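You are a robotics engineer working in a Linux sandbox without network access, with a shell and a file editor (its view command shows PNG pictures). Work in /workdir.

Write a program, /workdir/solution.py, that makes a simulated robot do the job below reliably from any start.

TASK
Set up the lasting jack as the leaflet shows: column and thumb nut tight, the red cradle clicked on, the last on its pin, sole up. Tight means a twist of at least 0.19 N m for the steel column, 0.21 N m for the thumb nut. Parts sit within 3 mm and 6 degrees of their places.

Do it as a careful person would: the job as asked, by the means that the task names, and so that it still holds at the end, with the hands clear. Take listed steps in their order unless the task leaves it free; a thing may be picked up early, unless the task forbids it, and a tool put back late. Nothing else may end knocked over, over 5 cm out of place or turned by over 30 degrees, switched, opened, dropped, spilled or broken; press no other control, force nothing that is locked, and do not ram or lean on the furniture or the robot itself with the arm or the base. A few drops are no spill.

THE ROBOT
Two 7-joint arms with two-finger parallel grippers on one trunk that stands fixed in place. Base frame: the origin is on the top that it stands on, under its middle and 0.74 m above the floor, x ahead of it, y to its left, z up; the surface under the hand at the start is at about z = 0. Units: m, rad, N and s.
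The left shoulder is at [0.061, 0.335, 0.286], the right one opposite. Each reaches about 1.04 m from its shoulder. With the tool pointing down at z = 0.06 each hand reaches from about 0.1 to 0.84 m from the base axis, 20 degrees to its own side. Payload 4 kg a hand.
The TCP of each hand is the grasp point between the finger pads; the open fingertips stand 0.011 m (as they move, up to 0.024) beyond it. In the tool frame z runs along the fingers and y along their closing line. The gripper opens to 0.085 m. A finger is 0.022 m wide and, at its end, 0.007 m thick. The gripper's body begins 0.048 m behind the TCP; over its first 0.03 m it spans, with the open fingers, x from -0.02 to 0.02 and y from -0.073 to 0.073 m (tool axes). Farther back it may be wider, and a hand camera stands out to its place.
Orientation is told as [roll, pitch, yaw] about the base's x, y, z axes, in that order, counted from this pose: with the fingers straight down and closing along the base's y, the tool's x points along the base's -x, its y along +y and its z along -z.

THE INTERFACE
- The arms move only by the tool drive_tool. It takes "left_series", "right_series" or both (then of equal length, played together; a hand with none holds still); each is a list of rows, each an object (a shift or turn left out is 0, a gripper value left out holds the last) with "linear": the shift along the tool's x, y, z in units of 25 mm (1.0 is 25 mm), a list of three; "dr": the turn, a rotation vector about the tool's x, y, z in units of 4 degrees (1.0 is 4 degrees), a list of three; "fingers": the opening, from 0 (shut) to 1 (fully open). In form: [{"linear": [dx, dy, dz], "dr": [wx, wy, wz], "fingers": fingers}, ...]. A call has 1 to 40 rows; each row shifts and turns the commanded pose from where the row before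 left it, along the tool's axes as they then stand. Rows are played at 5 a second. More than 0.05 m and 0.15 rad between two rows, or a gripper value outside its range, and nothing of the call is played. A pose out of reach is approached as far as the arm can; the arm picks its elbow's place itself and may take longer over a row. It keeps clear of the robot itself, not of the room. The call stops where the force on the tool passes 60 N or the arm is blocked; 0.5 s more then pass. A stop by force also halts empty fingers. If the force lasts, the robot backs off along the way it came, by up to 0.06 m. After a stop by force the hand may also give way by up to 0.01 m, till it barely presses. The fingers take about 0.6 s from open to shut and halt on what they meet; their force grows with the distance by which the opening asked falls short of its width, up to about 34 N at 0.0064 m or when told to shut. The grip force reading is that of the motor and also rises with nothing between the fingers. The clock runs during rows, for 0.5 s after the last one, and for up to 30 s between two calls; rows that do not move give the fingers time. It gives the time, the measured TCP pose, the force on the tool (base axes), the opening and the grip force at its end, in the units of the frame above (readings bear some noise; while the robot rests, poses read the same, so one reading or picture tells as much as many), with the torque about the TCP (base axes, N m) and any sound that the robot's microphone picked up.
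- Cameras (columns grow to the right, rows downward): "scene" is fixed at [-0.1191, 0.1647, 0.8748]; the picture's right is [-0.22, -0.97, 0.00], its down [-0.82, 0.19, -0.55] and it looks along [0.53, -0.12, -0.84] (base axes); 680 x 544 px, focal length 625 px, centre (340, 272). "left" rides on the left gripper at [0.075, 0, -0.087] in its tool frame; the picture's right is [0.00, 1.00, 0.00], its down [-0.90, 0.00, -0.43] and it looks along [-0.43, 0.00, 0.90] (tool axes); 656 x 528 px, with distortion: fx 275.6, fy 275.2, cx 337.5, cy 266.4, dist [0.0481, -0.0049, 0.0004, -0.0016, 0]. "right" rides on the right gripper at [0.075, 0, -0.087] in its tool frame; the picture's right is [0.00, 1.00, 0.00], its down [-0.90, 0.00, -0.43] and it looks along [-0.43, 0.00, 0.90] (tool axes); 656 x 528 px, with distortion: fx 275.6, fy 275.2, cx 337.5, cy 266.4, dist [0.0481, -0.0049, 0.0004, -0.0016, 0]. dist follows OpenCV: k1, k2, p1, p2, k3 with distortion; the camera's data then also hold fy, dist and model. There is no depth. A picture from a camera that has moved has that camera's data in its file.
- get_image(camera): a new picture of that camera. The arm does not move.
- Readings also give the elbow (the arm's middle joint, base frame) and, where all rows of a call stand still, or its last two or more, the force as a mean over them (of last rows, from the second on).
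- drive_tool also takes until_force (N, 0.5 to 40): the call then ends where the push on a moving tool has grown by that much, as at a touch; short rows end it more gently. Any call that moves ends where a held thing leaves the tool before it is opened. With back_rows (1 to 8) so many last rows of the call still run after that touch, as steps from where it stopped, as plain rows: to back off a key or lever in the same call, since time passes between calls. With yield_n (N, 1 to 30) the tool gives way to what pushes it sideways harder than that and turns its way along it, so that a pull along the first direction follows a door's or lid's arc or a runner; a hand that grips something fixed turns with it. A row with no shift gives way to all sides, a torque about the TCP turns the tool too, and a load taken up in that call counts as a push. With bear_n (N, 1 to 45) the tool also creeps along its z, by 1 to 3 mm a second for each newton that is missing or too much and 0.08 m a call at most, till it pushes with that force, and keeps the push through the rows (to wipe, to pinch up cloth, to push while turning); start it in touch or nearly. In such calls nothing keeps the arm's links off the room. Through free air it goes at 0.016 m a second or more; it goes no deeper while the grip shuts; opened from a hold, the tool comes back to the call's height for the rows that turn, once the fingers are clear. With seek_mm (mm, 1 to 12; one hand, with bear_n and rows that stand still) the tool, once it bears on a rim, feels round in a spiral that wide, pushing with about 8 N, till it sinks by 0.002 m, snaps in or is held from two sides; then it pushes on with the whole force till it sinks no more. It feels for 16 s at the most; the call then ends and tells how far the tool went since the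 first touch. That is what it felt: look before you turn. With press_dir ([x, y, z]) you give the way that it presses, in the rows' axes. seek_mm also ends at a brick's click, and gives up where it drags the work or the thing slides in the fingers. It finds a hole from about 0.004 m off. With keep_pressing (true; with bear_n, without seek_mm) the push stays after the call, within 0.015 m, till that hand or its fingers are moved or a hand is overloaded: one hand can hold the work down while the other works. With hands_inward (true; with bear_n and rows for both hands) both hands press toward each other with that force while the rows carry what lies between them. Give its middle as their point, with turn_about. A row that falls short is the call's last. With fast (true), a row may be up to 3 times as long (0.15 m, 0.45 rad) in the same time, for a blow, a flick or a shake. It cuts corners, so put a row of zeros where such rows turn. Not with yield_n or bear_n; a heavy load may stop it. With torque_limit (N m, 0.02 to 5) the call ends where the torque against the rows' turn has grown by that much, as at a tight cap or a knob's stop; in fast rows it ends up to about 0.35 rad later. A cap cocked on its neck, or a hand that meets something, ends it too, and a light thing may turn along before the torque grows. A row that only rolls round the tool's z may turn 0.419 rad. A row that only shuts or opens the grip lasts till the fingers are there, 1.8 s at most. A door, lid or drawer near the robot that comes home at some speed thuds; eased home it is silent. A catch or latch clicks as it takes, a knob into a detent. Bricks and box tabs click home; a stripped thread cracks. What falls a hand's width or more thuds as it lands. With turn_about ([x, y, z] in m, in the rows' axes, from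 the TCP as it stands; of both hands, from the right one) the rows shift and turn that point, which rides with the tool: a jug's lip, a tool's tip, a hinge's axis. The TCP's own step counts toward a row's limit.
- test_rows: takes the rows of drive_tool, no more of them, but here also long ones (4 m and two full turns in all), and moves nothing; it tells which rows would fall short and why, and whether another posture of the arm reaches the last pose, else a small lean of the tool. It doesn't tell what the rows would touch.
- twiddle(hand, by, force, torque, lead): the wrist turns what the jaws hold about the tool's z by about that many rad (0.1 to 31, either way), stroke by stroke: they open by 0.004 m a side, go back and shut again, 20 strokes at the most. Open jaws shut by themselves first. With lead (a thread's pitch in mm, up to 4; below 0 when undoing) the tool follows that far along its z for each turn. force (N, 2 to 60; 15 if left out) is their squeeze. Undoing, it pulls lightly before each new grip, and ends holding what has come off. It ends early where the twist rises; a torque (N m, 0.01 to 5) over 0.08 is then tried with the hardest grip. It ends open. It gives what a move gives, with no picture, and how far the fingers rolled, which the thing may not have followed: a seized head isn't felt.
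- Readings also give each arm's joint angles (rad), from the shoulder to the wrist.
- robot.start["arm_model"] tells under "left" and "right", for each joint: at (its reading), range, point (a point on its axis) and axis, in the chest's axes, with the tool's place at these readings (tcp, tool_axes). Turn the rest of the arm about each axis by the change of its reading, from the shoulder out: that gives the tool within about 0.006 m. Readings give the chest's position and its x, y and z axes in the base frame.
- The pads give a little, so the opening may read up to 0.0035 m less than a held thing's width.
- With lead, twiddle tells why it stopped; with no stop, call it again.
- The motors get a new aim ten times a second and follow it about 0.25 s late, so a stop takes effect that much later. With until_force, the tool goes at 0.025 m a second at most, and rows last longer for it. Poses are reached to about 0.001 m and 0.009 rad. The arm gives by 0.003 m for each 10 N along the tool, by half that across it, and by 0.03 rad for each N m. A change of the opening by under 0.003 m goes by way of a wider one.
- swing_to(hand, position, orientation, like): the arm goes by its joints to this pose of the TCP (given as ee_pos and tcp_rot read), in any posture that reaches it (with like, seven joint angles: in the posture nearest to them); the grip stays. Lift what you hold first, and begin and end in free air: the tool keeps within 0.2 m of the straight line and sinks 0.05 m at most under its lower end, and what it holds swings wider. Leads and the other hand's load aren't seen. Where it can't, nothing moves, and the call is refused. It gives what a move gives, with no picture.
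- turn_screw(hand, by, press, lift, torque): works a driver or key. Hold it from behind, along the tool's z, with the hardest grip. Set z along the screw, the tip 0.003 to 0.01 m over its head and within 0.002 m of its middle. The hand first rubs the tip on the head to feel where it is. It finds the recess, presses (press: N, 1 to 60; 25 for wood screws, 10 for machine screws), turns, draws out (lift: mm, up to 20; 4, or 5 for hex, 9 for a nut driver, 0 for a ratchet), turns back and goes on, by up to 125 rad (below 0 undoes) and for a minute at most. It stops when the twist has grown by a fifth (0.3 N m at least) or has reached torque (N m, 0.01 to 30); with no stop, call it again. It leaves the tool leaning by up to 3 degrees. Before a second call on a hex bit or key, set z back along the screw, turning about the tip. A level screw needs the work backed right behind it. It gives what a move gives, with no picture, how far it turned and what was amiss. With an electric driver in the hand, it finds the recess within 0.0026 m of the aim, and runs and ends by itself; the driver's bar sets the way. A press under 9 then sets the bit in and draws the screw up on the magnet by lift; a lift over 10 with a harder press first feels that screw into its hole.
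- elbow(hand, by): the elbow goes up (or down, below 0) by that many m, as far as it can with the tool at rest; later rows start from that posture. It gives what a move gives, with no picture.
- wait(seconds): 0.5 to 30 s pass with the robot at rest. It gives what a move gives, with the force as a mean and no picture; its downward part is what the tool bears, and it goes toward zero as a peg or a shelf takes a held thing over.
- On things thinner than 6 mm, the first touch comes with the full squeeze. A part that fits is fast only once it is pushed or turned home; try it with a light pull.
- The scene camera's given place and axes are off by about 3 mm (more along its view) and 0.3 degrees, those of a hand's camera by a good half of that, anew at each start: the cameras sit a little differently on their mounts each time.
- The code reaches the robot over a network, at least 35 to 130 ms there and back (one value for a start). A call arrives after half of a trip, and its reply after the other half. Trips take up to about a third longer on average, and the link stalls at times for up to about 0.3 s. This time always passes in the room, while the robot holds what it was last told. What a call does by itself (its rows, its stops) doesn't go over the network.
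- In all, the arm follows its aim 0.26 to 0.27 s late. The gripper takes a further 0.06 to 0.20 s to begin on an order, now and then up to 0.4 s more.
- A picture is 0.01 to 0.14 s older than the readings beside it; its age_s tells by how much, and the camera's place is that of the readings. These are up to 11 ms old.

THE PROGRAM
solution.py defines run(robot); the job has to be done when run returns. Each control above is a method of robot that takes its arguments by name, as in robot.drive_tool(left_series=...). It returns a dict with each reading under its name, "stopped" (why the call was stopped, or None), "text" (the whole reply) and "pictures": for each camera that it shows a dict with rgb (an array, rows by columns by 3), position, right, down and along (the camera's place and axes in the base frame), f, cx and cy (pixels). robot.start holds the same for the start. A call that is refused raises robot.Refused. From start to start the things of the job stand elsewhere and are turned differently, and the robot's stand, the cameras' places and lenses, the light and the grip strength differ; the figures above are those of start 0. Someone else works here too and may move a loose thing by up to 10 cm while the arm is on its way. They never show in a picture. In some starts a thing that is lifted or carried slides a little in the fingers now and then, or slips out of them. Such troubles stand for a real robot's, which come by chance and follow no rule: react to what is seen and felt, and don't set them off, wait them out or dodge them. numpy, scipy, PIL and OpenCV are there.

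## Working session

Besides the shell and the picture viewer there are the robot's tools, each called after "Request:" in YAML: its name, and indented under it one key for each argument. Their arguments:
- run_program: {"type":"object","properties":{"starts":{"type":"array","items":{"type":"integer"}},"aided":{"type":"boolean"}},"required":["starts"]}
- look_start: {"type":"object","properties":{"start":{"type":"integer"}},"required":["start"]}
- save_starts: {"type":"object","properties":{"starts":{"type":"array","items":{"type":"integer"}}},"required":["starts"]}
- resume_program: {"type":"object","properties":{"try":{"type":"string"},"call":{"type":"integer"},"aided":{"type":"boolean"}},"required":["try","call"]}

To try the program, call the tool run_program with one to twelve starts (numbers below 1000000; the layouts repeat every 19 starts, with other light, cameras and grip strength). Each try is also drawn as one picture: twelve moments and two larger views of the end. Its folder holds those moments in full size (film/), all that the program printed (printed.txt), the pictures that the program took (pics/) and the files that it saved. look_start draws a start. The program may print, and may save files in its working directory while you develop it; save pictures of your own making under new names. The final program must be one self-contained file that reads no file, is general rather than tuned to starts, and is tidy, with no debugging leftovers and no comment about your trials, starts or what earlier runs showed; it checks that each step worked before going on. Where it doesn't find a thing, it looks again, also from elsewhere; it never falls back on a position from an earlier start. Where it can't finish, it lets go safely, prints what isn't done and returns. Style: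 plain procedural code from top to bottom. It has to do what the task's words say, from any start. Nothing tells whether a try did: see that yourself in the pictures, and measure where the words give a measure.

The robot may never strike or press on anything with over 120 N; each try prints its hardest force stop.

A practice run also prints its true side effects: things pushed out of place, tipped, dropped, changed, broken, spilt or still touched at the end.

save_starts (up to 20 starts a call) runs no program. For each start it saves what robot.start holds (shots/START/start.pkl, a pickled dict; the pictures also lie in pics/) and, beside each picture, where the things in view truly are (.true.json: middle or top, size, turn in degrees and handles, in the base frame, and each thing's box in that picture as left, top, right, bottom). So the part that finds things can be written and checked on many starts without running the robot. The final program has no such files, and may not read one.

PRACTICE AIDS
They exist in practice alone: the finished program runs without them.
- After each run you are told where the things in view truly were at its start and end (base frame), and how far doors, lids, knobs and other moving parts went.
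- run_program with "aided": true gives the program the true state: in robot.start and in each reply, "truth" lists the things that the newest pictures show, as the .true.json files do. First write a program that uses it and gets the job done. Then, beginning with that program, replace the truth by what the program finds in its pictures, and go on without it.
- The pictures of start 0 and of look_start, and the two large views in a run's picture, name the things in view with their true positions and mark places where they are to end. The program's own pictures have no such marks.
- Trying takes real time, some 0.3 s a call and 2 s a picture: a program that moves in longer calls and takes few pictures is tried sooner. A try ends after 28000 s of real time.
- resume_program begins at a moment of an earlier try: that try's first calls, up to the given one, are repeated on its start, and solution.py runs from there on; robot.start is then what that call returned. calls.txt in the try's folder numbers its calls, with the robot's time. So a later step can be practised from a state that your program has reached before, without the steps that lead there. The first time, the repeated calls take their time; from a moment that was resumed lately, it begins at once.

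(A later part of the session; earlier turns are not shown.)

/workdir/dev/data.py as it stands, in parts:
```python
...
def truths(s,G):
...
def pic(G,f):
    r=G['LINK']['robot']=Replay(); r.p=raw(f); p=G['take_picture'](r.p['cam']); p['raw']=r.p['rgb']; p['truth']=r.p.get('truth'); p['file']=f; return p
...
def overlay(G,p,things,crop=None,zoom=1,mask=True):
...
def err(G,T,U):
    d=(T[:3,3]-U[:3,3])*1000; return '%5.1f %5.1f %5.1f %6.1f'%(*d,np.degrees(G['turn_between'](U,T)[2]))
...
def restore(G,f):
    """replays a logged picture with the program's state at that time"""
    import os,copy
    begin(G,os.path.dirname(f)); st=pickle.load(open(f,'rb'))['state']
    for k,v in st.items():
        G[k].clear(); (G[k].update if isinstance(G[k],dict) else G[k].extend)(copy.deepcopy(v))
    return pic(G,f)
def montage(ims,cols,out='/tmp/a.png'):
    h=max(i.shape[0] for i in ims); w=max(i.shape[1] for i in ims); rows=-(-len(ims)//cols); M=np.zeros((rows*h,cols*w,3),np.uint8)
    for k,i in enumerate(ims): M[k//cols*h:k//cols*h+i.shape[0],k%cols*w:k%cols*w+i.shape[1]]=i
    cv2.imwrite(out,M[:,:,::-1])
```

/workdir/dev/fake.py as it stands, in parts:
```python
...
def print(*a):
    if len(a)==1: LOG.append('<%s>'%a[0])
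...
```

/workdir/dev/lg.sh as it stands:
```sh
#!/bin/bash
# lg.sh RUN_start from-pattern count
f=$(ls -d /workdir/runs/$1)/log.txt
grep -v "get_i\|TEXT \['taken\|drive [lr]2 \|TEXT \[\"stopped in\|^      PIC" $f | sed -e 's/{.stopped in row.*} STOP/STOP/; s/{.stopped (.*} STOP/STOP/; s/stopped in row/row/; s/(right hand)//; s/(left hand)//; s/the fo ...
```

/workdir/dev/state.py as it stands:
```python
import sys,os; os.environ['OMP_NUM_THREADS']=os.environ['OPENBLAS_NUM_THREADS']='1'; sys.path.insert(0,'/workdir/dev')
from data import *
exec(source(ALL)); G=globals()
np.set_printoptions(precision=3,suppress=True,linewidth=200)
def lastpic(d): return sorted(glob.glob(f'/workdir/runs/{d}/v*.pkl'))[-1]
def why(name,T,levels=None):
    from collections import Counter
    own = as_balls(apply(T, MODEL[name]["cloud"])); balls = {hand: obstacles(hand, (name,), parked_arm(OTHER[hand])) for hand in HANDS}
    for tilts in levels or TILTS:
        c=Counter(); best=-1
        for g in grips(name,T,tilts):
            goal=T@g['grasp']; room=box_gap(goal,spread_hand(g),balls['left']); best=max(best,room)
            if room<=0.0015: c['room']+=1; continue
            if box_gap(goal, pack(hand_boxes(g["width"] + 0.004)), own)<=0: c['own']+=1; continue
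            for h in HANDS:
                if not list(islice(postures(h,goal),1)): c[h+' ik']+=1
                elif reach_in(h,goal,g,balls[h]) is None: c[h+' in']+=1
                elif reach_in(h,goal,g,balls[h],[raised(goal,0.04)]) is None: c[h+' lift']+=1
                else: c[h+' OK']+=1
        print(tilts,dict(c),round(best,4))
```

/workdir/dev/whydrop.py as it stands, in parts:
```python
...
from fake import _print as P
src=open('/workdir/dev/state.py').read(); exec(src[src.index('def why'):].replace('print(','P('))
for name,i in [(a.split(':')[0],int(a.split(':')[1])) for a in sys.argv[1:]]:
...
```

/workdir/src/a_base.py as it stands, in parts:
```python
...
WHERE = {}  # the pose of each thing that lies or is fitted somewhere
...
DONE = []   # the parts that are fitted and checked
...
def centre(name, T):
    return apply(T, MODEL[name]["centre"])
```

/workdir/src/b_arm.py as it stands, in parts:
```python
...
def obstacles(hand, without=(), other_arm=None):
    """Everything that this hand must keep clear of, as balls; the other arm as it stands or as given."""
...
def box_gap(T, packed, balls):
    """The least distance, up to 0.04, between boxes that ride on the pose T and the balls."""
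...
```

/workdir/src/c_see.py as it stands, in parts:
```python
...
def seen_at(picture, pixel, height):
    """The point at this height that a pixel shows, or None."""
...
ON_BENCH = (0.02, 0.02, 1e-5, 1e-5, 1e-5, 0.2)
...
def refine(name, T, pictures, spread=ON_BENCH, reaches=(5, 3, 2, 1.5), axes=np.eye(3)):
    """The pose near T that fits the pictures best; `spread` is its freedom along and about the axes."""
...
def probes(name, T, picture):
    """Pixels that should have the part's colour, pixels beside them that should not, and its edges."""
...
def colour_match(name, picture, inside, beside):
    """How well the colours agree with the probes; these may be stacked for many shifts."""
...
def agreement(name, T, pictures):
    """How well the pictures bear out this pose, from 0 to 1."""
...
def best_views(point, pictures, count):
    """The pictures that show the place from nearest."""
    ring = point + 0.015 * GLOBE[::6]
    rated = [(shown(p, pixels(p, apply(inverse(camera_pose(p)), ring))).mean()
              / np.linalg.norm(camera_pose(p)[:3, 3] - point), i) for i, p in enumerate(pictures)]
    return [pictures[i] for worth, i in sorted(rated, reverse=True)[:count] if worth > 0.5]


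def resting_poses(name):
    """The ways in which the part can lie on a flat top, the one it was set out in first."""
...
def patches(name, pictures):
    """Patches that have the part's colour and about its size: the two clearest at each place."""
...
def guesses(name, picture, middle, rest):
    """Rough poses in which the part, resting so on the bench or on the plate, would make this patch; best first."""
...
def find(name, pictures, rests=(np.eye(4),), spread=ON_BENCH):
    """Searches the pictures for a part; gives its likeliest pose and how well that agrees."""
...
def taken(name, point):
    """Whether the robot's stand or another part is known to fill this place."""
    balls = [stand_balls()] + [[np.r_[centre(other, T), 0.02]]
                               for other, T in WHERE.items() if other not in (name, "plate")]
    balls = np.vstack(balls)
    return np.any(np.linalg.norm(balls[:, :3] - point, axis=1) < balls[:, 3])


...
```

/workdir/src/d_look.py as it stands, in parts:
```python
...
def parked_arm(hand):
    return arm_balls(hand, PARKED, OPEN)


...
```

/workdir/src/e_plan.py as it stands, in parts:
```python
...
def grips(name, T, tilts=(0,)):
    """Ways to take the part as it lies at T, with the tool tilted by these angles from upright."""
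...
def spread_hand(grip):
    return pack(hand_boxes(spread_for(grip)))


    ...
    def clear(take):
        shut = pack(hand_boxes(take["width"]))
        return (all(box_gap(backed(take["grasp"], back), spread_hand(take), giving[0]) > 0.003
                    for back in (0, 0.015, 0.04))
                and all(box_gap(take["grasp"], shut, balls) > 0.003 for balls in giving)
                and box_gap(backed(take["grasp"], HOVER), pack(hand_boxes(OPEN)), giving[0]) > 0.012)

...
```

View /tmp/a.png

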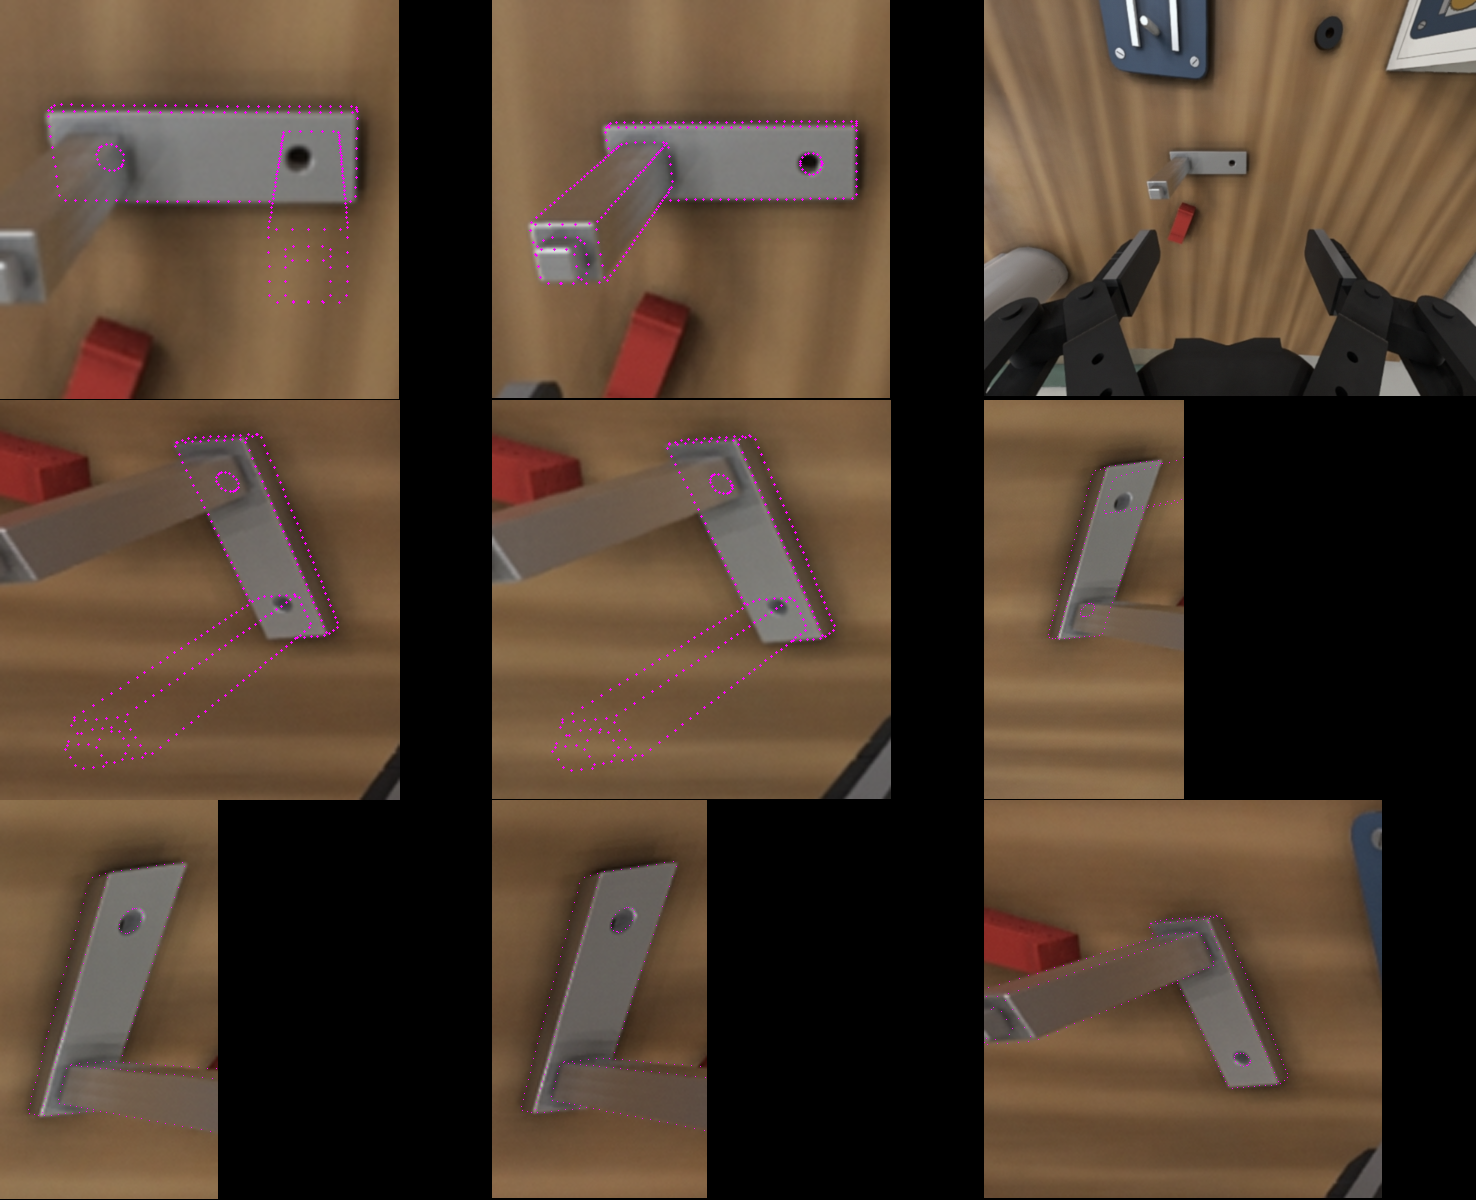

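```bash
cd /workdir; cat > /tmp/t.py <<'E'
exec(open('/workdir/dev/state.py').read())
p=restore(G,f'/workdir/runs/023_start16/v021.pkl')
T=truths(16,G)['slide']
P=[pic(G,f'/workdir/runs/023_start16/v{k:03d}.pkl') for k in range(15)]
for n in list(WHERE):
    if n not in ('plate','leaflet','last','cradle'): del WHERE[n]
DONE.clear()
name='slide'; places=patches(name,P); vo=lambda T:best_views(centre(name,T),P,3)
for q,m in places: print(q['file'][-8:],m.round(),seen_at(q,m,0.015))
rough=[U for q,m in places for U in guesses(name,q,m,np.eye(4))[:4] if not taken(name,centre(name,U))]
pr=lambda U:np.mean([colour_match(name, p, *probes(name, U, p)[:2]) for p in vo(U)] or [0])
for U in sorted(rough,key=pr,reverse=True)[:10]:
    R=refine(name,U,vo(U),ON_BENCH,(7,5,3,2)); print('%.2f'%pr(U),err(G,U,T),'->',err(G,R,T),'%.2f'%agreement(name,R,vo(R)))
E
python /tmp/t.py; ls dev
```

```text
v012.pkl [596. 111.] [ 0.353 -0.114  0.015]
v009.pkl [598. 114.] [ 0.354 -0.114  0.015]
v012.pkl [243.  72.] [0.381 0.17  0.015]
v009.pkl [250.  82.] [0.38  0.17  0.015]
v011.pkl [344. 191.] [0.281 0.105 0.015]
v014.pkl [339. 185.] [0.278 0.104 0.015]
v013.pkl [354. 133.] [0.27  0.036 0.015]
v013.pkl [308. 133.] [0.31  0.036 0.015]
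v002.pkl [188. 259.] [0.312 0.165 0.015]
v014.pkl [ 17. 248.] [ 0.34  -0.212  0.015]
v011.pkl [ 17. 253.] [ 0.345 -0.221  0.015]
v007.pkl [508.  90.] [ 0.31  -0.181  0.015]
v012.pkl [251. 193.] [0.289 0.177 0.015]
v013.pkl [396. 358.] [0.146 0.568 0.015]
v000.pkl [351. 269.] [0.316 0.024 0.015]
v012.pkl [ 56. 262.] [0.216 0.382 0.015]
v006.pkl [491. 280.] [ 0.274 -0.184  0.015]
v009.pkl [ 66. 269.] [0.215 0.381 0.015]
v013.pkl [357. 376.] [0.233 0.71  0.015]
v007.pkl [249.  74.] [0.328 0.21  0.015]
v003.pkl [282.  73.] [ 0.328 -0.009  0.015]
v003.pkl [138.  72.] [0.328 0.211 0.015]
v003.pkl [158. 129.] [0.252 0.211 0.015]
v001.pkl [594. 348.] [ 0.448 -0.564  0.015]
v002.pkl [627. 228.] [ 0.38  -0.544  0.015]
v006.pkl [649. 363.] [ 0.076 -0.551  0.015]
v002.pkl [651. 153.] [ 0.484 -0.543  0.015]
v013.pkl [519. 298.] [-0.007  0.304  0.015]
v008.pkl [415. 350.] [0.246 0.136 0.015]
v007.pkl [634. 233.] [ 0.05  -0.552  0.015]
v000.pkl [  8. 302.] [0.806 0.415 0.015]
v007.pkl [654. 213.] [ 0.093 -0.567  0.015]
v002.pkl [232. 422.] [-0.054  0.12   0.015]
v006.pkl [441. 423.] [-0.054 -0.121  0.015]
v002.pkl [206. 313.] [0.204 0.147 0.015]
v012.pkl [371. 406.] [-0.003  0.048  0.015]
v001.pkl [206. 313.] [0.483 0.067 0.015]
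v004.pkl [206. 313.] [ 0.346 -0.159  0.015]
v007.pkl [552. 285.] [-0.076 -0.425  0.015]
0.58   9.6   2.0  -0.0  175.0 ->   7.7   1.2   0.0  179.4 0.44
0.58   9.2   1.8  -0.0  175.0 ->   7.6   1.2   0.0  179.4 0.44
0.57  16.1   2.1  -0.0   -5.0 ->  17.5   1.9  -0.0   -0.6 0.45
0.54  17.7   2.9  -0.0   -5.0 ->  17.5   1.9  -0.0   -0.5 0.45
0.53 441.8 557.5  -0.0   85.0 -> 446.4 565.6   0.0   83.7 0.31
0.52 432.5 528.9  -0.0 -110.0 -> 437.0 539.1   0.0 -110.5 0.00
0.48  -0.7   0.8  -0.0  160.0 ->  -1.0   1.6  -0.0  161.3 0.29
0.47  -1.2   0.5  -0.0  160.0 ->  -1.0   1.6  -0.0  161.3 0.29
0.44  -4.3  -3.4   0.0  160.0 ->  -1.0  -2.4   0.0  164.0 0.29
0.43   0.2  -2.8  -0.0  -20.0 ->  -1.3  -1.5   0.0  -14.3 0.34
base.py
breakaway.py
data.py
drops.py
e1.py
e2.py
e3.py
e4.py
e5.py
e6.py
e7.py
e8.py
ed.py
fake.py
fit0.py
g1.py
g2.py
g3.py
g4.py
g5.py
g6.py
geo.py
ins.py
kin.py
lg.sh
lib0.py
man0.py
mk.sh
mont.py
state.py
tail.py
vm.py
whydrop.py
x1.py
```

```bash
cd /workdir; cat dev/ed.py; cat > /tmp/t.py <<'E'
exec(open('/workdir/dev/state.py').read())
p=restore(G,lastpic('023_start7'))
WHERE['pin']=T=find('pin',[p],resting_poses('pin'))[0]; print(T)
why('pin',T)
for g in grips('pin',T): print(g['width'],g['cost'],(T@g['grasp'])[:3,3], box_gap(T@g['grasp'],spread_hand(g),obstacles('left',('pin',),parked_arm('right'))))
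montage([overlay(G,p,[('pin',T),('holder',WHERE['holder'])],zoom=1.5)],1)
E
python /tmp/t.py
```

```text
def sub(f,a,b):
    f='/workdir/src/'+f+'.py'; s=open(f).read(); assert s.count(a)==1,(f,s.count(a),a); open(f,'w').write(s.replace(a,b,1))
def setdef(f,name,text):
    import re
    f='/workdir/src/'+f+'.py'; s=open(f).read(); i=s.index('\ndef %s('%name)+1
    m=re.search(r'\n\n\n(?=\S)',s[i:]); j=i+m.start()+1 if m else len(s)
    if not text.strip(): j+=2
    open(f,'w').write(s[:i]+text.lstrip('\n')+s[j:])
[[ 0.312 -0.041 -0.949  0.712]
 [ 0.941 -0.124  0.315 -0.091]
 [-0.131 -0.991 -0.     0.012]
 [ 0.     0.     0.     1.   ]]
(0, 0.1, -0.1, 0.2, -0.2) {'room': 36, 'left ik': 4, 'right in': 2, 'right ik': 2} 0.0025
(0.35, -0.35) {'room': 14, 'own': 2} 0.0036
(0.5, -0.5, 0.65, -0.65) {'room': 20, 'left ik': 4, 'right ik': 4} 0.0063
(0.8, -0.8) {'room': 10, 'left ik': 2, 'right ik': 2} 0.0076
(1.0, -1.0) {'room': 10, 'left ik': 2, 'right ik': 2} 0.0091
(1.2, -1.2) {'room': 10, 'left ik': 2, 'right ik': 2} 0.0106
0.0094 0.6944494238817439 [ 0.673 -0.078  0.026] -0.004302596930783284
0.0094 2.194449423881744 [ 0.673 -0.078  0.031] -0.004024232654468067
0.0094 0.6944494238817439 [ 0.673 -0.078  0.026] -0.004302596930783284
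0.0094 2.194449423881744 [ 0.673 -0.078  0.031] -0.004024232654468067
0.0114 1.6255505761182572 [ 0.704 -0.088  0.03 ] 0.0008059184644156109
0.0114 1.6255505761182572 [ 0.704 -0.088  0.03 ] 0.0008059184644156109
0.025 1.514449423881742 [ 0.689 -0.083  0.031] -0.004156659331705474
0.025 1.514449423881742 [ 0.689 -0.083  0.031] -0.004156659331705474
```

View /tmp/a.png

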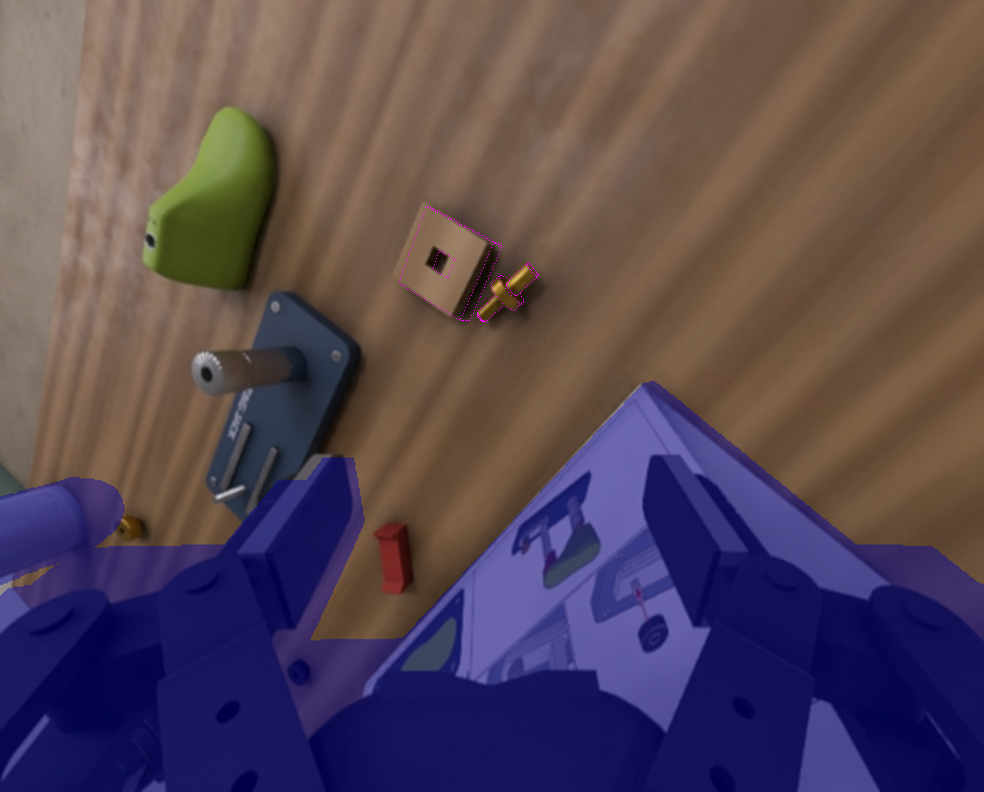

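```bash
cd /workdir; dev/lg.sh 023_start18 "=== last" 400 175 | grep -v "drive [lr][3-8] .*g0 \|free_hands\|on_its_way\|< find" | head -90
```

```text
> fit =========== last 
< plan_for last last ['takes'] left w55 tilt 0 q [ 1.297  0.663 -0.     1.581  0.     0.897  0.735] cpu 3.2
> pick_up left last [188.1 -170.8 -0.0] tilt 0.0 yaw -116.4 
   #368 775.2 swing r p[544.5 -184.4 471.5] r[15.5 25.8 -131.5] F[-0.1,0.0,-0.3] T[0.0,-0.03,0.04] w85.3 g0   
   #369 777.4 swing r p[467.0 -329.5 701.4] r[-0.4 59.8 179.8] F[-0.2,0.0,-0.1] T[0.03,0.04,-0.04] w85.3 g0   
   #371 781.6 swing l p[493.9 1.0 414.6] r[-11.4 27.8 119.0] F[0.8,-0.2,0.2] T[0.0,-0.01,-0.02] w85.0 g0   
   #372 784.2 swing l p[195.0 -156.1 111.9] r[0.0 0.1 63.6] F[-0.1,-1.0,0.0] T[-0.03,0.01,0.01] w85.0 g0   
  fit last 0.77 moved [0.3 0.8 0.0] 0.2  | err [0.1 0.6 0.0] true tilt 0 yaw 154.0
   #381 798.7 drive l3 p[195.4 -155.8 22.7] r[-0.4 0.1 63.3] F[-0.4,1.4,1.7] T[0.04,-0.02,0.03] w54.4 g41   
< close_on last w 54.4 [188.4 -170.0 -0.0] tilt 0.0 yaw -116.7 | err [0.1 0.6 0.0] true tilt 1 yaw 154.0 cpu 0.0
   #382 801.7 drive l6 p[194.8 -156.5 62.4] r[-0.4 0.1 63.3] F[-0.4,0.5,-2.4] T[0.01,0.03,-0.01] w54.4 g42 {'until_force': 14}  
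< pick_up last missing [] cpu 0.5
> pass_over left 
   #383 806.9 swing l p[218.2 -101.4 163.1] r[4.9 -5.4 84.5] F[-0.7,-1.3,-0.1] T[0.0,-0.01,0.01] w40.4 g3  {'heard': 'thud'} 
      TEXT ['heard: thud']
   #384 807.8 swing l p[217.3 -100.6 162.7] r[4.9 -5.4 84.5] F[-1.1,-0.6,0.0] T[0.04,0.03,0.0] w0.0 g31  STOP stopped : the held thing left the tool; the commanded pose is now
      TEXT ['stopped : the held thing left the tool; the commanded pose is now the measured one']
!! travel TROUBLE the last slipped out of the fingers
!! pass_over TROUBLE the last slipped out of the fingers
!! fit TROUBLE the last slipped out of the fingers
> fit =========== last 
> search last 
   #388 814.4 swing l p[213.9 -97.7 227.4] r[0.2 -0.1 90.1] F[1.0,0.7,-0.6] T[0.03,0.0,0.02] w85.4 g0   
   #391 820.5 swing l p[86.5 -118.2 209.8] r[-22.7 -12.4 62.4] F[-0.3,-0.2,0.8] T[-0.01,0.01,0.03] w85.4 g0   
  fit last 0.85 moved [-0.0 -0.0 0.0] 0.0  | err [-0.1 0.7 0.1] true tilt 0 yaw -144.0
  fit last 0.85 moved [-0.1 -0.0 0.4] 0.3  | err [-0.2 0.6 0.4] true tilt 0 yaw -144.0
< search last[175.2 -139.7 0.0] tilt 0.0 yaw -54.6 | err [-0.1 0.7 0.1] true tilt 0 yaw -144.0 cpu 5.6
< plan_for last last ['takes'] left w55 tilt 0 q [ 1.34   0.598 -0.     1.714  0.     0.829 -0.388] cpu 3.4
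> pick_up left last [175.2 -139.7 0.0] tilt 0.0 yaw -54.6 
   #394 831.3 swing l p[165.6 -126.4 111.5] r[0.0 0.1 125.6] F[0.7,-0.2,-1.3] T[0.01,0.01,-0.03] w85.4 g0   
  fit last 0.73 moved [-0.4 0.1 0.0] 0.1  | err [-0.5 0.8 0.1] true tilt 0 yaw -144.0
   #400 841.4 drive l3 p[165.0 -126.9 22.6] r[-0.1 0.0 125.5] F[0.0,-0.1,0.2] T[0.02,-0.03,-0.01] w54.6 g42   
< close_on last w 54.6 [174.8 -139.6 0.0] tilt 0.0 yaw -54.6 | err [-0.5 0.8 0.1] true tilt 1 yaw -144.0 cpu 0.0
   #401 844.3 drive l6 p[165.0 -126.6 61.7] r[-0.1 -0.1 125.5] F[0.1,-0.3,-2.6] T[0.02,0.03,0.02] w54.6 g42 {'until_force': 14}  
< pick_up last missing [] cpu 0.3
> pass_over left 
   #402 850.2 swing l p[165.2 -127.6 362.2] r[-0.1 -0.1 125.5] F[0.1,0.3,-2.6] T[0.0,0.0,0.0] w54.6 g41   
   #403 854.0 swing l p[25.2 -124.5 336.9] r[28.0 -38.6 149.3] F[0.9,0.5,-0.5] T[0.0,-0.01,0.0] w0.0 g32  STOP stopped : the held thing left the tool; the commanded pose is no
      TEXT ['stopped : the held thing left the tool; the commanded pose is now the measured one']
!! travel TROUBLE the last slipped out of the fingers
!! pass_over TROUBLE the last slipped out of the fingers
!! fit TROUBLE the last slipped out of the fingers
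> fit =========== last 
> search last 
   #404 856.5 swing l p[374.1 -10.8 467.1] r[27.9 13.0 169.2] F[-0.7,-0.8,0.1] T[-0.04,0.02,-0.01] w0.0 g32   
   #405 858.8 swing l p[467.1 329.3 702.0] r[0.2 59.6 -179.8] F[-0.1,0.0,0.8] T[0.0,0.0,0.02] w0.0 g32   
   #406 861.6 swing r p[387.1 -97.0 516.7] r[-25.7 31.6 172.9] F[-0.1,0.5,-0.2] T[-0.02,0.0,0.0] w85.3 g0   
   #407 864.2 swing r p[169.0 -18.3 351.3] r[-18.9 6.5 179.2] F[-0.6,0.4,-0.1] T[0.02,0.0,0.0] w85.3 g0   
   #408 866.7 swing r p[4.0 -134.1 227.4] r[0.0 0.2 -180.0] F[-0.4,0.1,0.1] T[-0.03,0.02,-0.01] w85.3 g0   
   #411 872.3 swing r p[-63.8 -164.8 213.4] r[6.8 10.9 -179.4] F[0.5,0.0,-0.2] T[0.02,-0.02,-0.05] w85.3 g0   
   #412 874.6 swing r p[-119.0 -214.1 199.4] r[-0.1 25.7 179.8] F[0.1,0.4,-0.2] T[-0.01,-0.03,-0.02] w85.3 g0   
  fit last 0.83 moved [0.0 0.0 -0.0] 0.0  | err [-0.1 -0.7 0.6] true tilt 108 yaw 59.0
  fit last 0.85 moved [-0.0 -0.3 -1.1] 1.8  | err [-0.3 -1.1 -0.8] true tilt 108 yaw 59.0
< search last[1.4 -198.0 32.4] tilt 108.8 yaw -20.6 | err [-0.1 -0.7 0.6] true tilt 108 yaw 59.0 cpu 6.2
< plan_for last last ['rest'] left w66 tilt 20 q [ 1.725  1.12  -0.331  0.777  0.392  1.613  1.522] cpu 3.1
> pick_up left last [1.4 -198.0 32.4] tilt 108.8 yaw -20.6 
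   #415 890.1 swing r p[-161.1 -206.1 321.5] r[18.6 -3.6 -171.4] F[-0.6,0.5,0.5] T[-0.01,-0.01,-0.02] w85.3 g0   
   #416 893.1 swing r p[-183.4 -189.1 490.9] r[-5.9 -34.0 -143.5] F[-0.2,0.4,0.5] T[0.02,-0.01,0.0] w85.3 g0   
   #417 896.1 swing r p[181.3 -80.1 674.9] r[-42.2 32.9 -171.8] F[0.2,-0.4,0.2] T[0.0,-0.01,0.01] w85.3 g0   
   #418 898.7 swing r p[345.7 -141.4 690.5] r[-29.3 49.3 177.4] F[0.9,0.2,-0.4] T[0.02,-0.01,0.0] w85.3 g0   
   #419 901.2 swing r p[467.6 -329.3 701.3] r[-0.6 59.7 179.7] F[-0.2,-0.3,0.0] T[0.0,0.0,-0.02] w85.3 g0   
   #421 915.4 swing l p[450.5 78.7 612.1] r[-9.6 38.3 130.3] F[-0.2,0.0,0.9] T[0.01,0.0,-0.01] w84.9 g0   
   #422 917.6 swing l p[274.4 -116.6 521.7] r[-5.1 19.5 86.8] F[0.8,-0.1,0.0] T[-0.01,-0.04,-0.01] w84.9 g0   
   #423 921.2 swing l p[75.0 -89.7 641.8] r[-28.4 8.5 5.9] F[0.0,0.4,0.3] T[-0.01,0.0,0.0] w84.9 g0   
   #424 923.1 swing l p[-18.8 -181.8 341.8] r[-3.0 8.8 13.5] F[-0.7,-0.3,0.8] T[-0.02,0.01,0.0] w84.9 g0   
   #425 924.4 swing l p[-93.6 -214.4 330.3] r[-7.8 6.5 1.0] F[-0.3,-0.1,0.0] T[-0.01,0.01,0.0] w84.9 g0   
   #426 926.2 swing l p[-149.1 -185.5 157.3] r[12.6 1.9 -1.3] F[0.3,-0.9,-0.4] T[0.04,0.01,-0.01] w84.9 g0   
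   #427 928.2 swing l p[-51.8 -237.3 90.7] r[18.9 -5.5 -21.1] F[0.1,1.2,-0.6] T[0.01,0.01,-0.01] w84.9 g0   
  fit last 0.85 moved [0.2 0.3 -0.0] 0.4  | err [0.0 -0.5 0.6] true tilt 108 yaw 59.0
   #433 937.3 drive l3 p[-39.8 -221.4 35.1] r[19.0 -5.1 -22.1] F[0.4,-0.1,2.9] T[0.02,0.0,-0.02] w66.1 g41   
< close_on last w 66.1 [1.8 -197.8 32.4] tilt 108.8 yaw -21.1 | err [0.0 0.5 0.6] true tilt 108 yaw 60.0 cpu 0.0
   #434 941.4 drive l12 p[-39.4 -220.0 113.0] r[18.9 -5.1 -22.1] F[0.0,0.3,1.0] T[-0.04,0.02,0.01] w0.0 g33 {'until_force': 14} STOP row 5 : the held thing left the tool; the 
      TEXT ['row 5 : the held thing left the tool; the commanded pose is now the measured one']
!! pick_up TROUBLE the last slipped out of the fingers
!! fit TROUBLE the last slipped out of the fingers
> fit =========== last 
> search last 
   #436 949.4 swing l p[-67.0 -191.5 187.4] r[11.6 -2.7 -22.5] F[0.9,-0.8,1.1] T[-0.01,0.04,-0.02] w29.8 g0   
   #437 950.8 swing l p[-44.9 -171.4 296.2] r[9.5 -7.0 -31.8] F[-0.8,0.7,0.2] T[0.01,0.0,0.04] w29.8 g0   
   #438 952.2 swing l p[41.3 -140.4 305.3] r[12.1 -13.8 -15.5] F[-0.1,-1.3,0.5] T[0.01,-0.03,0.03] w29.8 g0   
   #439 954.5 swing l p[285.2 -99.8 420.5] r[-15.3 -3.7 51.3] F[-0.6,0.6,0.1] T[-0.03,-0.02,0.02] w29.8 g0   
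   #440 957.0 swing l p[458.6 82.3 555.9] r[-25.1 26.7 109.4] F[-0.6,-0.6,-0.5] T[-0.01,0.05,0.01] w29.8 g0   
   #441 959.2 swing l p[466.9 328.6 701.7] r[-0.1 59.8 179.9] F[0.3,0.0,-0.1] T[0.02,0.02,0.01] w29.8 g0   
   #442 964.2 swing r p[363.1 -86.5 555.7] r[-30.5 25.4 166.7] F[-0.4,0.2,-0.4] T[0.0,0.0,0.0] w85.3 g0   
   #443 967.2 swing r p[127.0 -8.8 435.7] r[-18.0 -3.1 167.7] F[-0.7,0.1,-0.7] T[0.01,0.01,-0.01] w85.3 g0   
   #444 970.3 swing r p[-56.5 -121.5 351.3] r[5.4 -1.6 160.9] F[0.7,-0.5,0.1] T[0.01,0.03,0.01] w85.3 g0   
   #445 972.8 swing r p[-102.6 -197.6 200.0] r[0.1 26.0 -179.8] F[0.3,-1.1,0.3] T[0.01,0.01,-0.02] w85.3 g0   
   #448 979.3 swing r p[-96.7 -194.5 252.5] r[15.5 3.7 179.8] F[0.7,0.2,-0.6] T[0.01,-0.01,0.0] w85.3 g0   
   #449 981.1 swing r p[-36.0 -132.2 238.9] r[10.5 -1.7 177.0] F[-0.5,0.4,0.5] T[-0.02,0.04,0.01] w85.3 g0   
   #450 983.8 swing r p[26.7 -133.3 211.5] r[18.9 -17.7 177.1] F[0.8,0.3,0.0] T[0.02,-0.01,-0.01] w85.3 g0   
```

```bash
cd /workdir; dev/lg.sh 023_start18 "=== last" 400 175 | grep -v "drive [lr][3-8] .*g0 \|free_hands\|on_its_way\|< find\|swing.*g0 " | sed -n '52,110p'; grep -c "last slipped" runs/0{15,22,23}*/printed.txt
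```

```text
> fit =========== last 
> search last 
  fit last 0.82 moved [-0.0 -0.0 -0.0] 0.0  | err [0.3 -0.2 0.6] true tilt 108 yaw 54.0
  fit last 0.83 moved [-0.0 0.1 -0.3] 2.2  | err [0.1 -0.2 0.5] true tilt 108 yaw 54.0
< search last[-4.6 -181.5 32.4] tilt 108.8 yaw -25.6 | err [0.3 -0.2 0.6] true tilt 108 yaw 54.0 cpu 13.3
< plan_for last last ['takes'] left w31 tilt 27 q [ 1.761  1.002 -0.353  1.006  0.642  1.539  1.476] cpu 2.6
> pick_up left last [-4.6 -181.5 32.4] tilt 108.8 yaw -25.6 
  fit last 0.86 moved [0.8 0.2 -0.0] 0.6  | err [1.0 -0.0 0.6] true tilt 108 yaw 54.0
   #469 1032.0 drive l3 p[26.8 -216.4 41.7] r[20.0 -19.0 -31.6] F[0.3,0.5,0.5] T[0.03,-0.08,0.0] w30.1 g42   
< close_on last w 30.1 [-3.7 -181.4 32.4] tilt 108.8 yaw -26.2 | err [1.0 -2.0 0.6] true tilt 108 yaw 53.0 cpu 0.0
   #470 1037.2 drive l12 p[26.2 -215.8 147.1] r[20.3 -18.5 -31.7] F[-0.2,-0.5,0.3] T[0.04,0.04,0.0] w0.0 g31 {'until_force': 14} STOP row 6 : the held thing left the tool; the
      TEXT ['row 6 : the held thing left the tool; the commanded pose is now the measured one']
!! pick_up TROUBLE the last slipped out of the fingers
!! fit TROUBLE the last slipped out of the fingers
> fit =========== last 
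> search last 
  fit last 0.84 moved [-0.0 0.0 -0.0] 0.0  | err [-0.2 -0.2 1.6] true tilt 110 yaw 39.0
  fit last 0.90 moved [-0.2 -0.2 -0.7] 2.9  | err [-0.3 -0.2 0.2] true tilt 110 yaw 39.0
< search last[41.2 -180.8 32.5] tilt 111.4 yaw -44.7 | err [-0.3 -0.2 0.2] true tilt 110 yaw 39.0 cpu 8.6
< plan_for last last ['rest'] left w66 tilt 21 q [ 1.696  1.013 -0.349  0.947  0.436  1.581  1.89 ] cpu 3.4
> pick_up left last [41.2 -180.8 32.5] tilt 111.4 yaw -44.7 
  fit last 0.89 moved [0.8 0.0 -0.0] 0.0  | err [0.6 -0.2 0.2] true tilt 110 yaw 39.0
   #501 1120.8 drive l3 p[-4.4 -186.2 33.8] r[21.8 -0.2 -44.2] F[0.6,0.5,0.7] T[-0.02,-0.05,0.01] w65.8 g42   
< close_on last w 65.8 [42.1 -180.8 32.5] tilt 111.4 yaw -44.7 | err [0.6 -0.2 0.2] true tilt 110 yaw 39.0 cpu 0.0
   #502 1129.3 drive l12 p[-4.5 -186.2 213.9] r[21.8 -0.1 -44.2] F[0.3,-0.1,-2.3] T[0.0,0.08,-0.01] w65.8 g42 {'until_force': 14}  
< pick_up last missing [] cpu 5.3
> put_down left 
   #503 1131.2 swing l p[9.9 -180.4 227.5] r[22.1 -6.5 -42.5] F[0.2,0.6,-2.6] T[-0.02,0.03,0.01] w65.8 g42   
   #504 1133.0 swing l p[90.8 -204.0 395.6] r[-7.4 -19.1 -16.2] F[-0.9,0.3,-3.1] T[-0.01,0.06,0.02] w65.8 g42   
   #505 1135.4 swing l p[194.5 -115.8 74.8] r[21.3 -0.3 -43.9] F[0.2,0.5,-2.4] T[-0.01,0.04,-0.02] w65.8 g42   
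> check_grasp left last 
  fit last 0.71 moved [0.0 -0.1 -0.2] 2.2  | err [-0.1 -0.6 -0.3] true tilt 110 yaw 39.0
< look_at_load 1 cpu 0.5
  fit last 0.76 moved [0.3 0.7 0.1] 1.6  | err [0.7 0.4 -0.8] true tilt 110 yaw 39.0
< check_grasp part moved in tool axes [0.2 0.7 0.2] [1.4 -0.8 0.2] | err [0.7 0.4 -0.8] true tilt 110 yaw 39.0 -> [240.9 -110.2 74.2] tilt 112.7 yaw -44.2 cpu 0.9
   #514 1150.5 drive l5 p[193.8 -117.1 46.6] r[20.2 -1.0 -44.3] F[-1.1,-0.1,-1.9] T[-0.02,0.05,0.01] w65.8 g42 {'until_force': 6}  
   #515 1153.1 drive l12 p[195.3 -117.3 34.2] r[20.2 -1.0 -44.4] F[-0.3,-0.1,-2.5] T[-0.02,0.08,-0.01] w65.8 g42 {'until_force': 4} STOP row 10 : FORCE
< put_down  cpu 1.7
< plan_for last last ['takes'] left w31 tilt 21 q [1.4   0.87  0.    1.176 0.307 1.336 2.397] cpu 1.4
> pick_up left last [241.9 -111.7 33.8] tilt 111.4 yaw -44.7 
  fit last 0.87 moved [0.2 -0.0 0.0] 0.3  | err [0.7 0.8 0.5] true tilt 108 yaw 36.0
   #525 1171.7 drive l3 p[262.2 -157.3 42.6] r[21.4 0.0 -43.4] F[1.2,0.0,0.8] T[0.03,0.0,0.03] w30.4 g42   
< close_on last w 30.4 [242.1 -111.6 33.8] tilt 111.4 yaw -44.4 | err [-0.3 -2.2 1.5] true tilt 110 yaw 39.0 cpu 0.0
   #526 1175.4 drive l6 p[263.0 -157.6 101.3] r[21.4 0.0 -43.5] F[0.2,-0.5,-2.3] T[-0.08,-0.07,0.03] w30.4 g42 {'until_force': 14}  
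< pick_up last missing [] cpu 0.2
> pass_over left 
   #527 1179.3 swing l p[215.8 -75.4 152.5] r[13.1 23.4 59.3] F[0.2,-0.6,-2.6] T[0.11,-0.05,-0.01] w30.4 g42   
   #528 1184.0 swing l p[313.4 5.7 220.2] r[45.0 5.4 179.8] F[-0.5,-0.8,-2.8] T[0.03,0.15,-0.01] w29.1 g42   
> check_grasp left last 
  fit last 0.78 moved [3.3 -6.5 -1.3] 6.2  | err [0.6 0.4 -0.4] true tilt 133 yaw -94.0
< check_grasp part moved in tool axes [3.2 3.5 5.7] [-1.3 3.6 -4.8] | err [0.6 0.4 -0.4] true tilt 133 yaw -94.0 -> [360.6 -21.9 222.5] tilt 132.8 yaw 172.1 cpu 0.7
   #538 1200.8 drive r3 p[376.1 -24.7 224.3] r[-47.1 4.4 171.6] F[0.0,-1.3,-0.4] T[0.67,0.07,0.13] w54.3 g41   
< close_on last w 54.3 [360.6 -21.9 222.5] tilt 132.8 yaw 172.1 | err [0.6 0.4 -0.4] true tilt 133 yaw -95.0 cpu 0.0
> check_grasp right last 
  fit last 0.80 moved [0.1 -0.8 -0.8] 2.1  | err [0.7 -0.4 -1.2] true tilt 133 yaw -95.0
< check_grasp part moved in tool axes [0.1 1.1 -0.0] [2.1 -0.5 -0.0] | err [0.7 -0.4 -1.2] true tilt 133 yaw -95.0 -> [360.4 -21.8 221.5] tilt 134.9 yaw 171.5 cpu 0.2
< pass_over  cpu 1.9
   #547 1213.5 swing r p[375.7 -24.2 263.9] r[-47.0 4.6 171.8] F[-0.1,-0.6,-2.9] T[-0.06,-0.01,0.04] w54.3 g41   
   #548 1218.3 swing r p[337.3 -8.6 255.0] r[-7.3 29.1 -86.9] F[0.0,-0.4,-1.8] T[-0.04,-0.01,0.02] w54.3 g41   
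runs/015_start0/printed.txt:0
runs/015_start1/printed.txt:0
runs/015_start10/printed.txt:0
runs/015_start13/printed.txt:1
runs/015_start2/printed.txt:1
runs/015_start3/printed.txt:0
runs/015_start5/printed.txt:0
runs/015_start6/printed.txt:1
runs/022_start4/printed.txt:0
runs/022_start9/printed.txt:0
runs/023_start10/printed.txt:0
runs/023_start11/printed.txt:0
runs/023_start12/printed.txt:0
runs/023_start13/printed.txt:1
runs/023_start14/printed.txt:0
runs/023_start15/printed.txt:0
runs/023_start16/printed.txt:0
runs/023_start17/printed.txt:0
runs/023_start18/printed.txt:4
runs/023_start7/printed.txt:0
runs/023_start8/printed.txt:0
```

```bash
cd /workdir; cat dev/drops.py; sed -n 60,90p dev/fake.py; cat dev/whydrop.py
```

```text
"""planner coverage for fallen parts"""
import sys; sys.path.insert(0,'/workdir/dev')
from fake import *
import fake
def setup(s,name,rng):
    for k in (READ,MOUNT,ROOM,WHERE,HELD,MISSING,DONE): k.clear()
    st=pickle.load(open(f'/workdir/shots/{s}/start.pkl','rb')); T=fake.TRUE=truths(s,fake.G); T.setdefault('spacer',pose((0.3,-0.33,0))); READ.update(st); learn_arms(st)
    for h in HANDS: READ[h+'_joint angles']=PARKED.copy()
    WHERE.update(T); fake.map_bench(None)
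    for n in ORDER[:ORDER.index(name)]: WHERE[n]=seat(n); DONE.append(n)
    del WHERE[name]; rests=resting_poses(name); m=MODEL[name]
    balls=np.vstack([stand_balls()]+[as_balls(apply(U,MODEL[n]['cloud'])) for n,U in WHERE.items()]); balls=balls[balls[:,2]<0.13]
    from scipy.spatial import cKDTree
    while True:
        u=np.clip(rng.uniform(-0.3,1.2),0,1); p=(T[name][:3,3]*(1-u)+seat(name)[:3,3]*u+rng.normal(size=3)*0.05)*(1,1,0); k=rng.integers(len(rests))
        loc=apply(inverse(WHERE['plate']),p); p[2]=0.016*(abs(loc[0])<0.125 and abs(loc[1])<0.05)
        U=pose(p)@spin(rng.uniform(0,7))@pose(-apply(rests[k],m['centre'])*(1,1,0))@rests[k]
        b=balls[balls[:,2]>p[2]+0.0005]
        if (cKDTree(apply(U,m['cloud'])).query(b[:,:3])[0]-b[:,3]).min()>0.003 and on_bench(p,0.02): WHERE[name]=U; return k,U
if __name__=='__main__':
    for name in sys.argv[2:]:
        out=[]; t0=time.time()
        for i in range(int(sys.argv[1])):
            rng=np.random.default_rng(i); s=i%19; k,U=setup(s,name,rng); t1=time.time()
            try:
                p=plan_for(name); r='N' if p['grip']['name']!=name else 'r' if 'takes' in p and 'rest' in p else 'p' if 'takes' in p else 'm' if 'useful' in p else 'C' if 'rest' in p else 's'
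                if r in 'NC': r='(%s%d r%d)'%(r,i,k)
            except Trouble: r='[%d r%d z%.0f]'%(i,k,apply(U,MODEL[name]['vertices'])[:,2].min()*1000)
            if time.time()-t1>30: r+='<%.0fs>'%(time.time()-t1)
            out.append(r)
        fake._print(name,len(resting_poses(name)),''.join(out),'%.0f s'%(time.time()-t0),flush=True)
    try: run(r)
    except Trouble as e: LOG.append('TROUBLE %s'%e)
    _print(s,' '.join(LOG),'| sim %.0f cpu %.0f'%(r.t,time.time()-t0),flush=True)
if __name__=='__main__':
    for s in map(int,sys.argv[1:]): trial(s)
import sys; sys.path.insert(0,'/workdir/dev')
from drops import *
from fake import _print as P
src=open('/workdir/dev/state.py').read(); exec(src[src.index('def why'):].replace('print(','P('))
for name,i in [(a.split(':')[0],int(a.split(':')[1])) for a in sys.argv[1:]]:
    k,U=setup(i%19,name,np.random.default_rng(i)); P(name,i,k,centre(name,U),U[:3,0],U[:3,2],'plate',WHERE['plate'][:3,3],{n:centre(n,T)[:2] for n,T in WHERE.items() if np.linalg.norm(centre(n,T)-centre(name,U))<0.15 and n!=name}); why(name,U)
```

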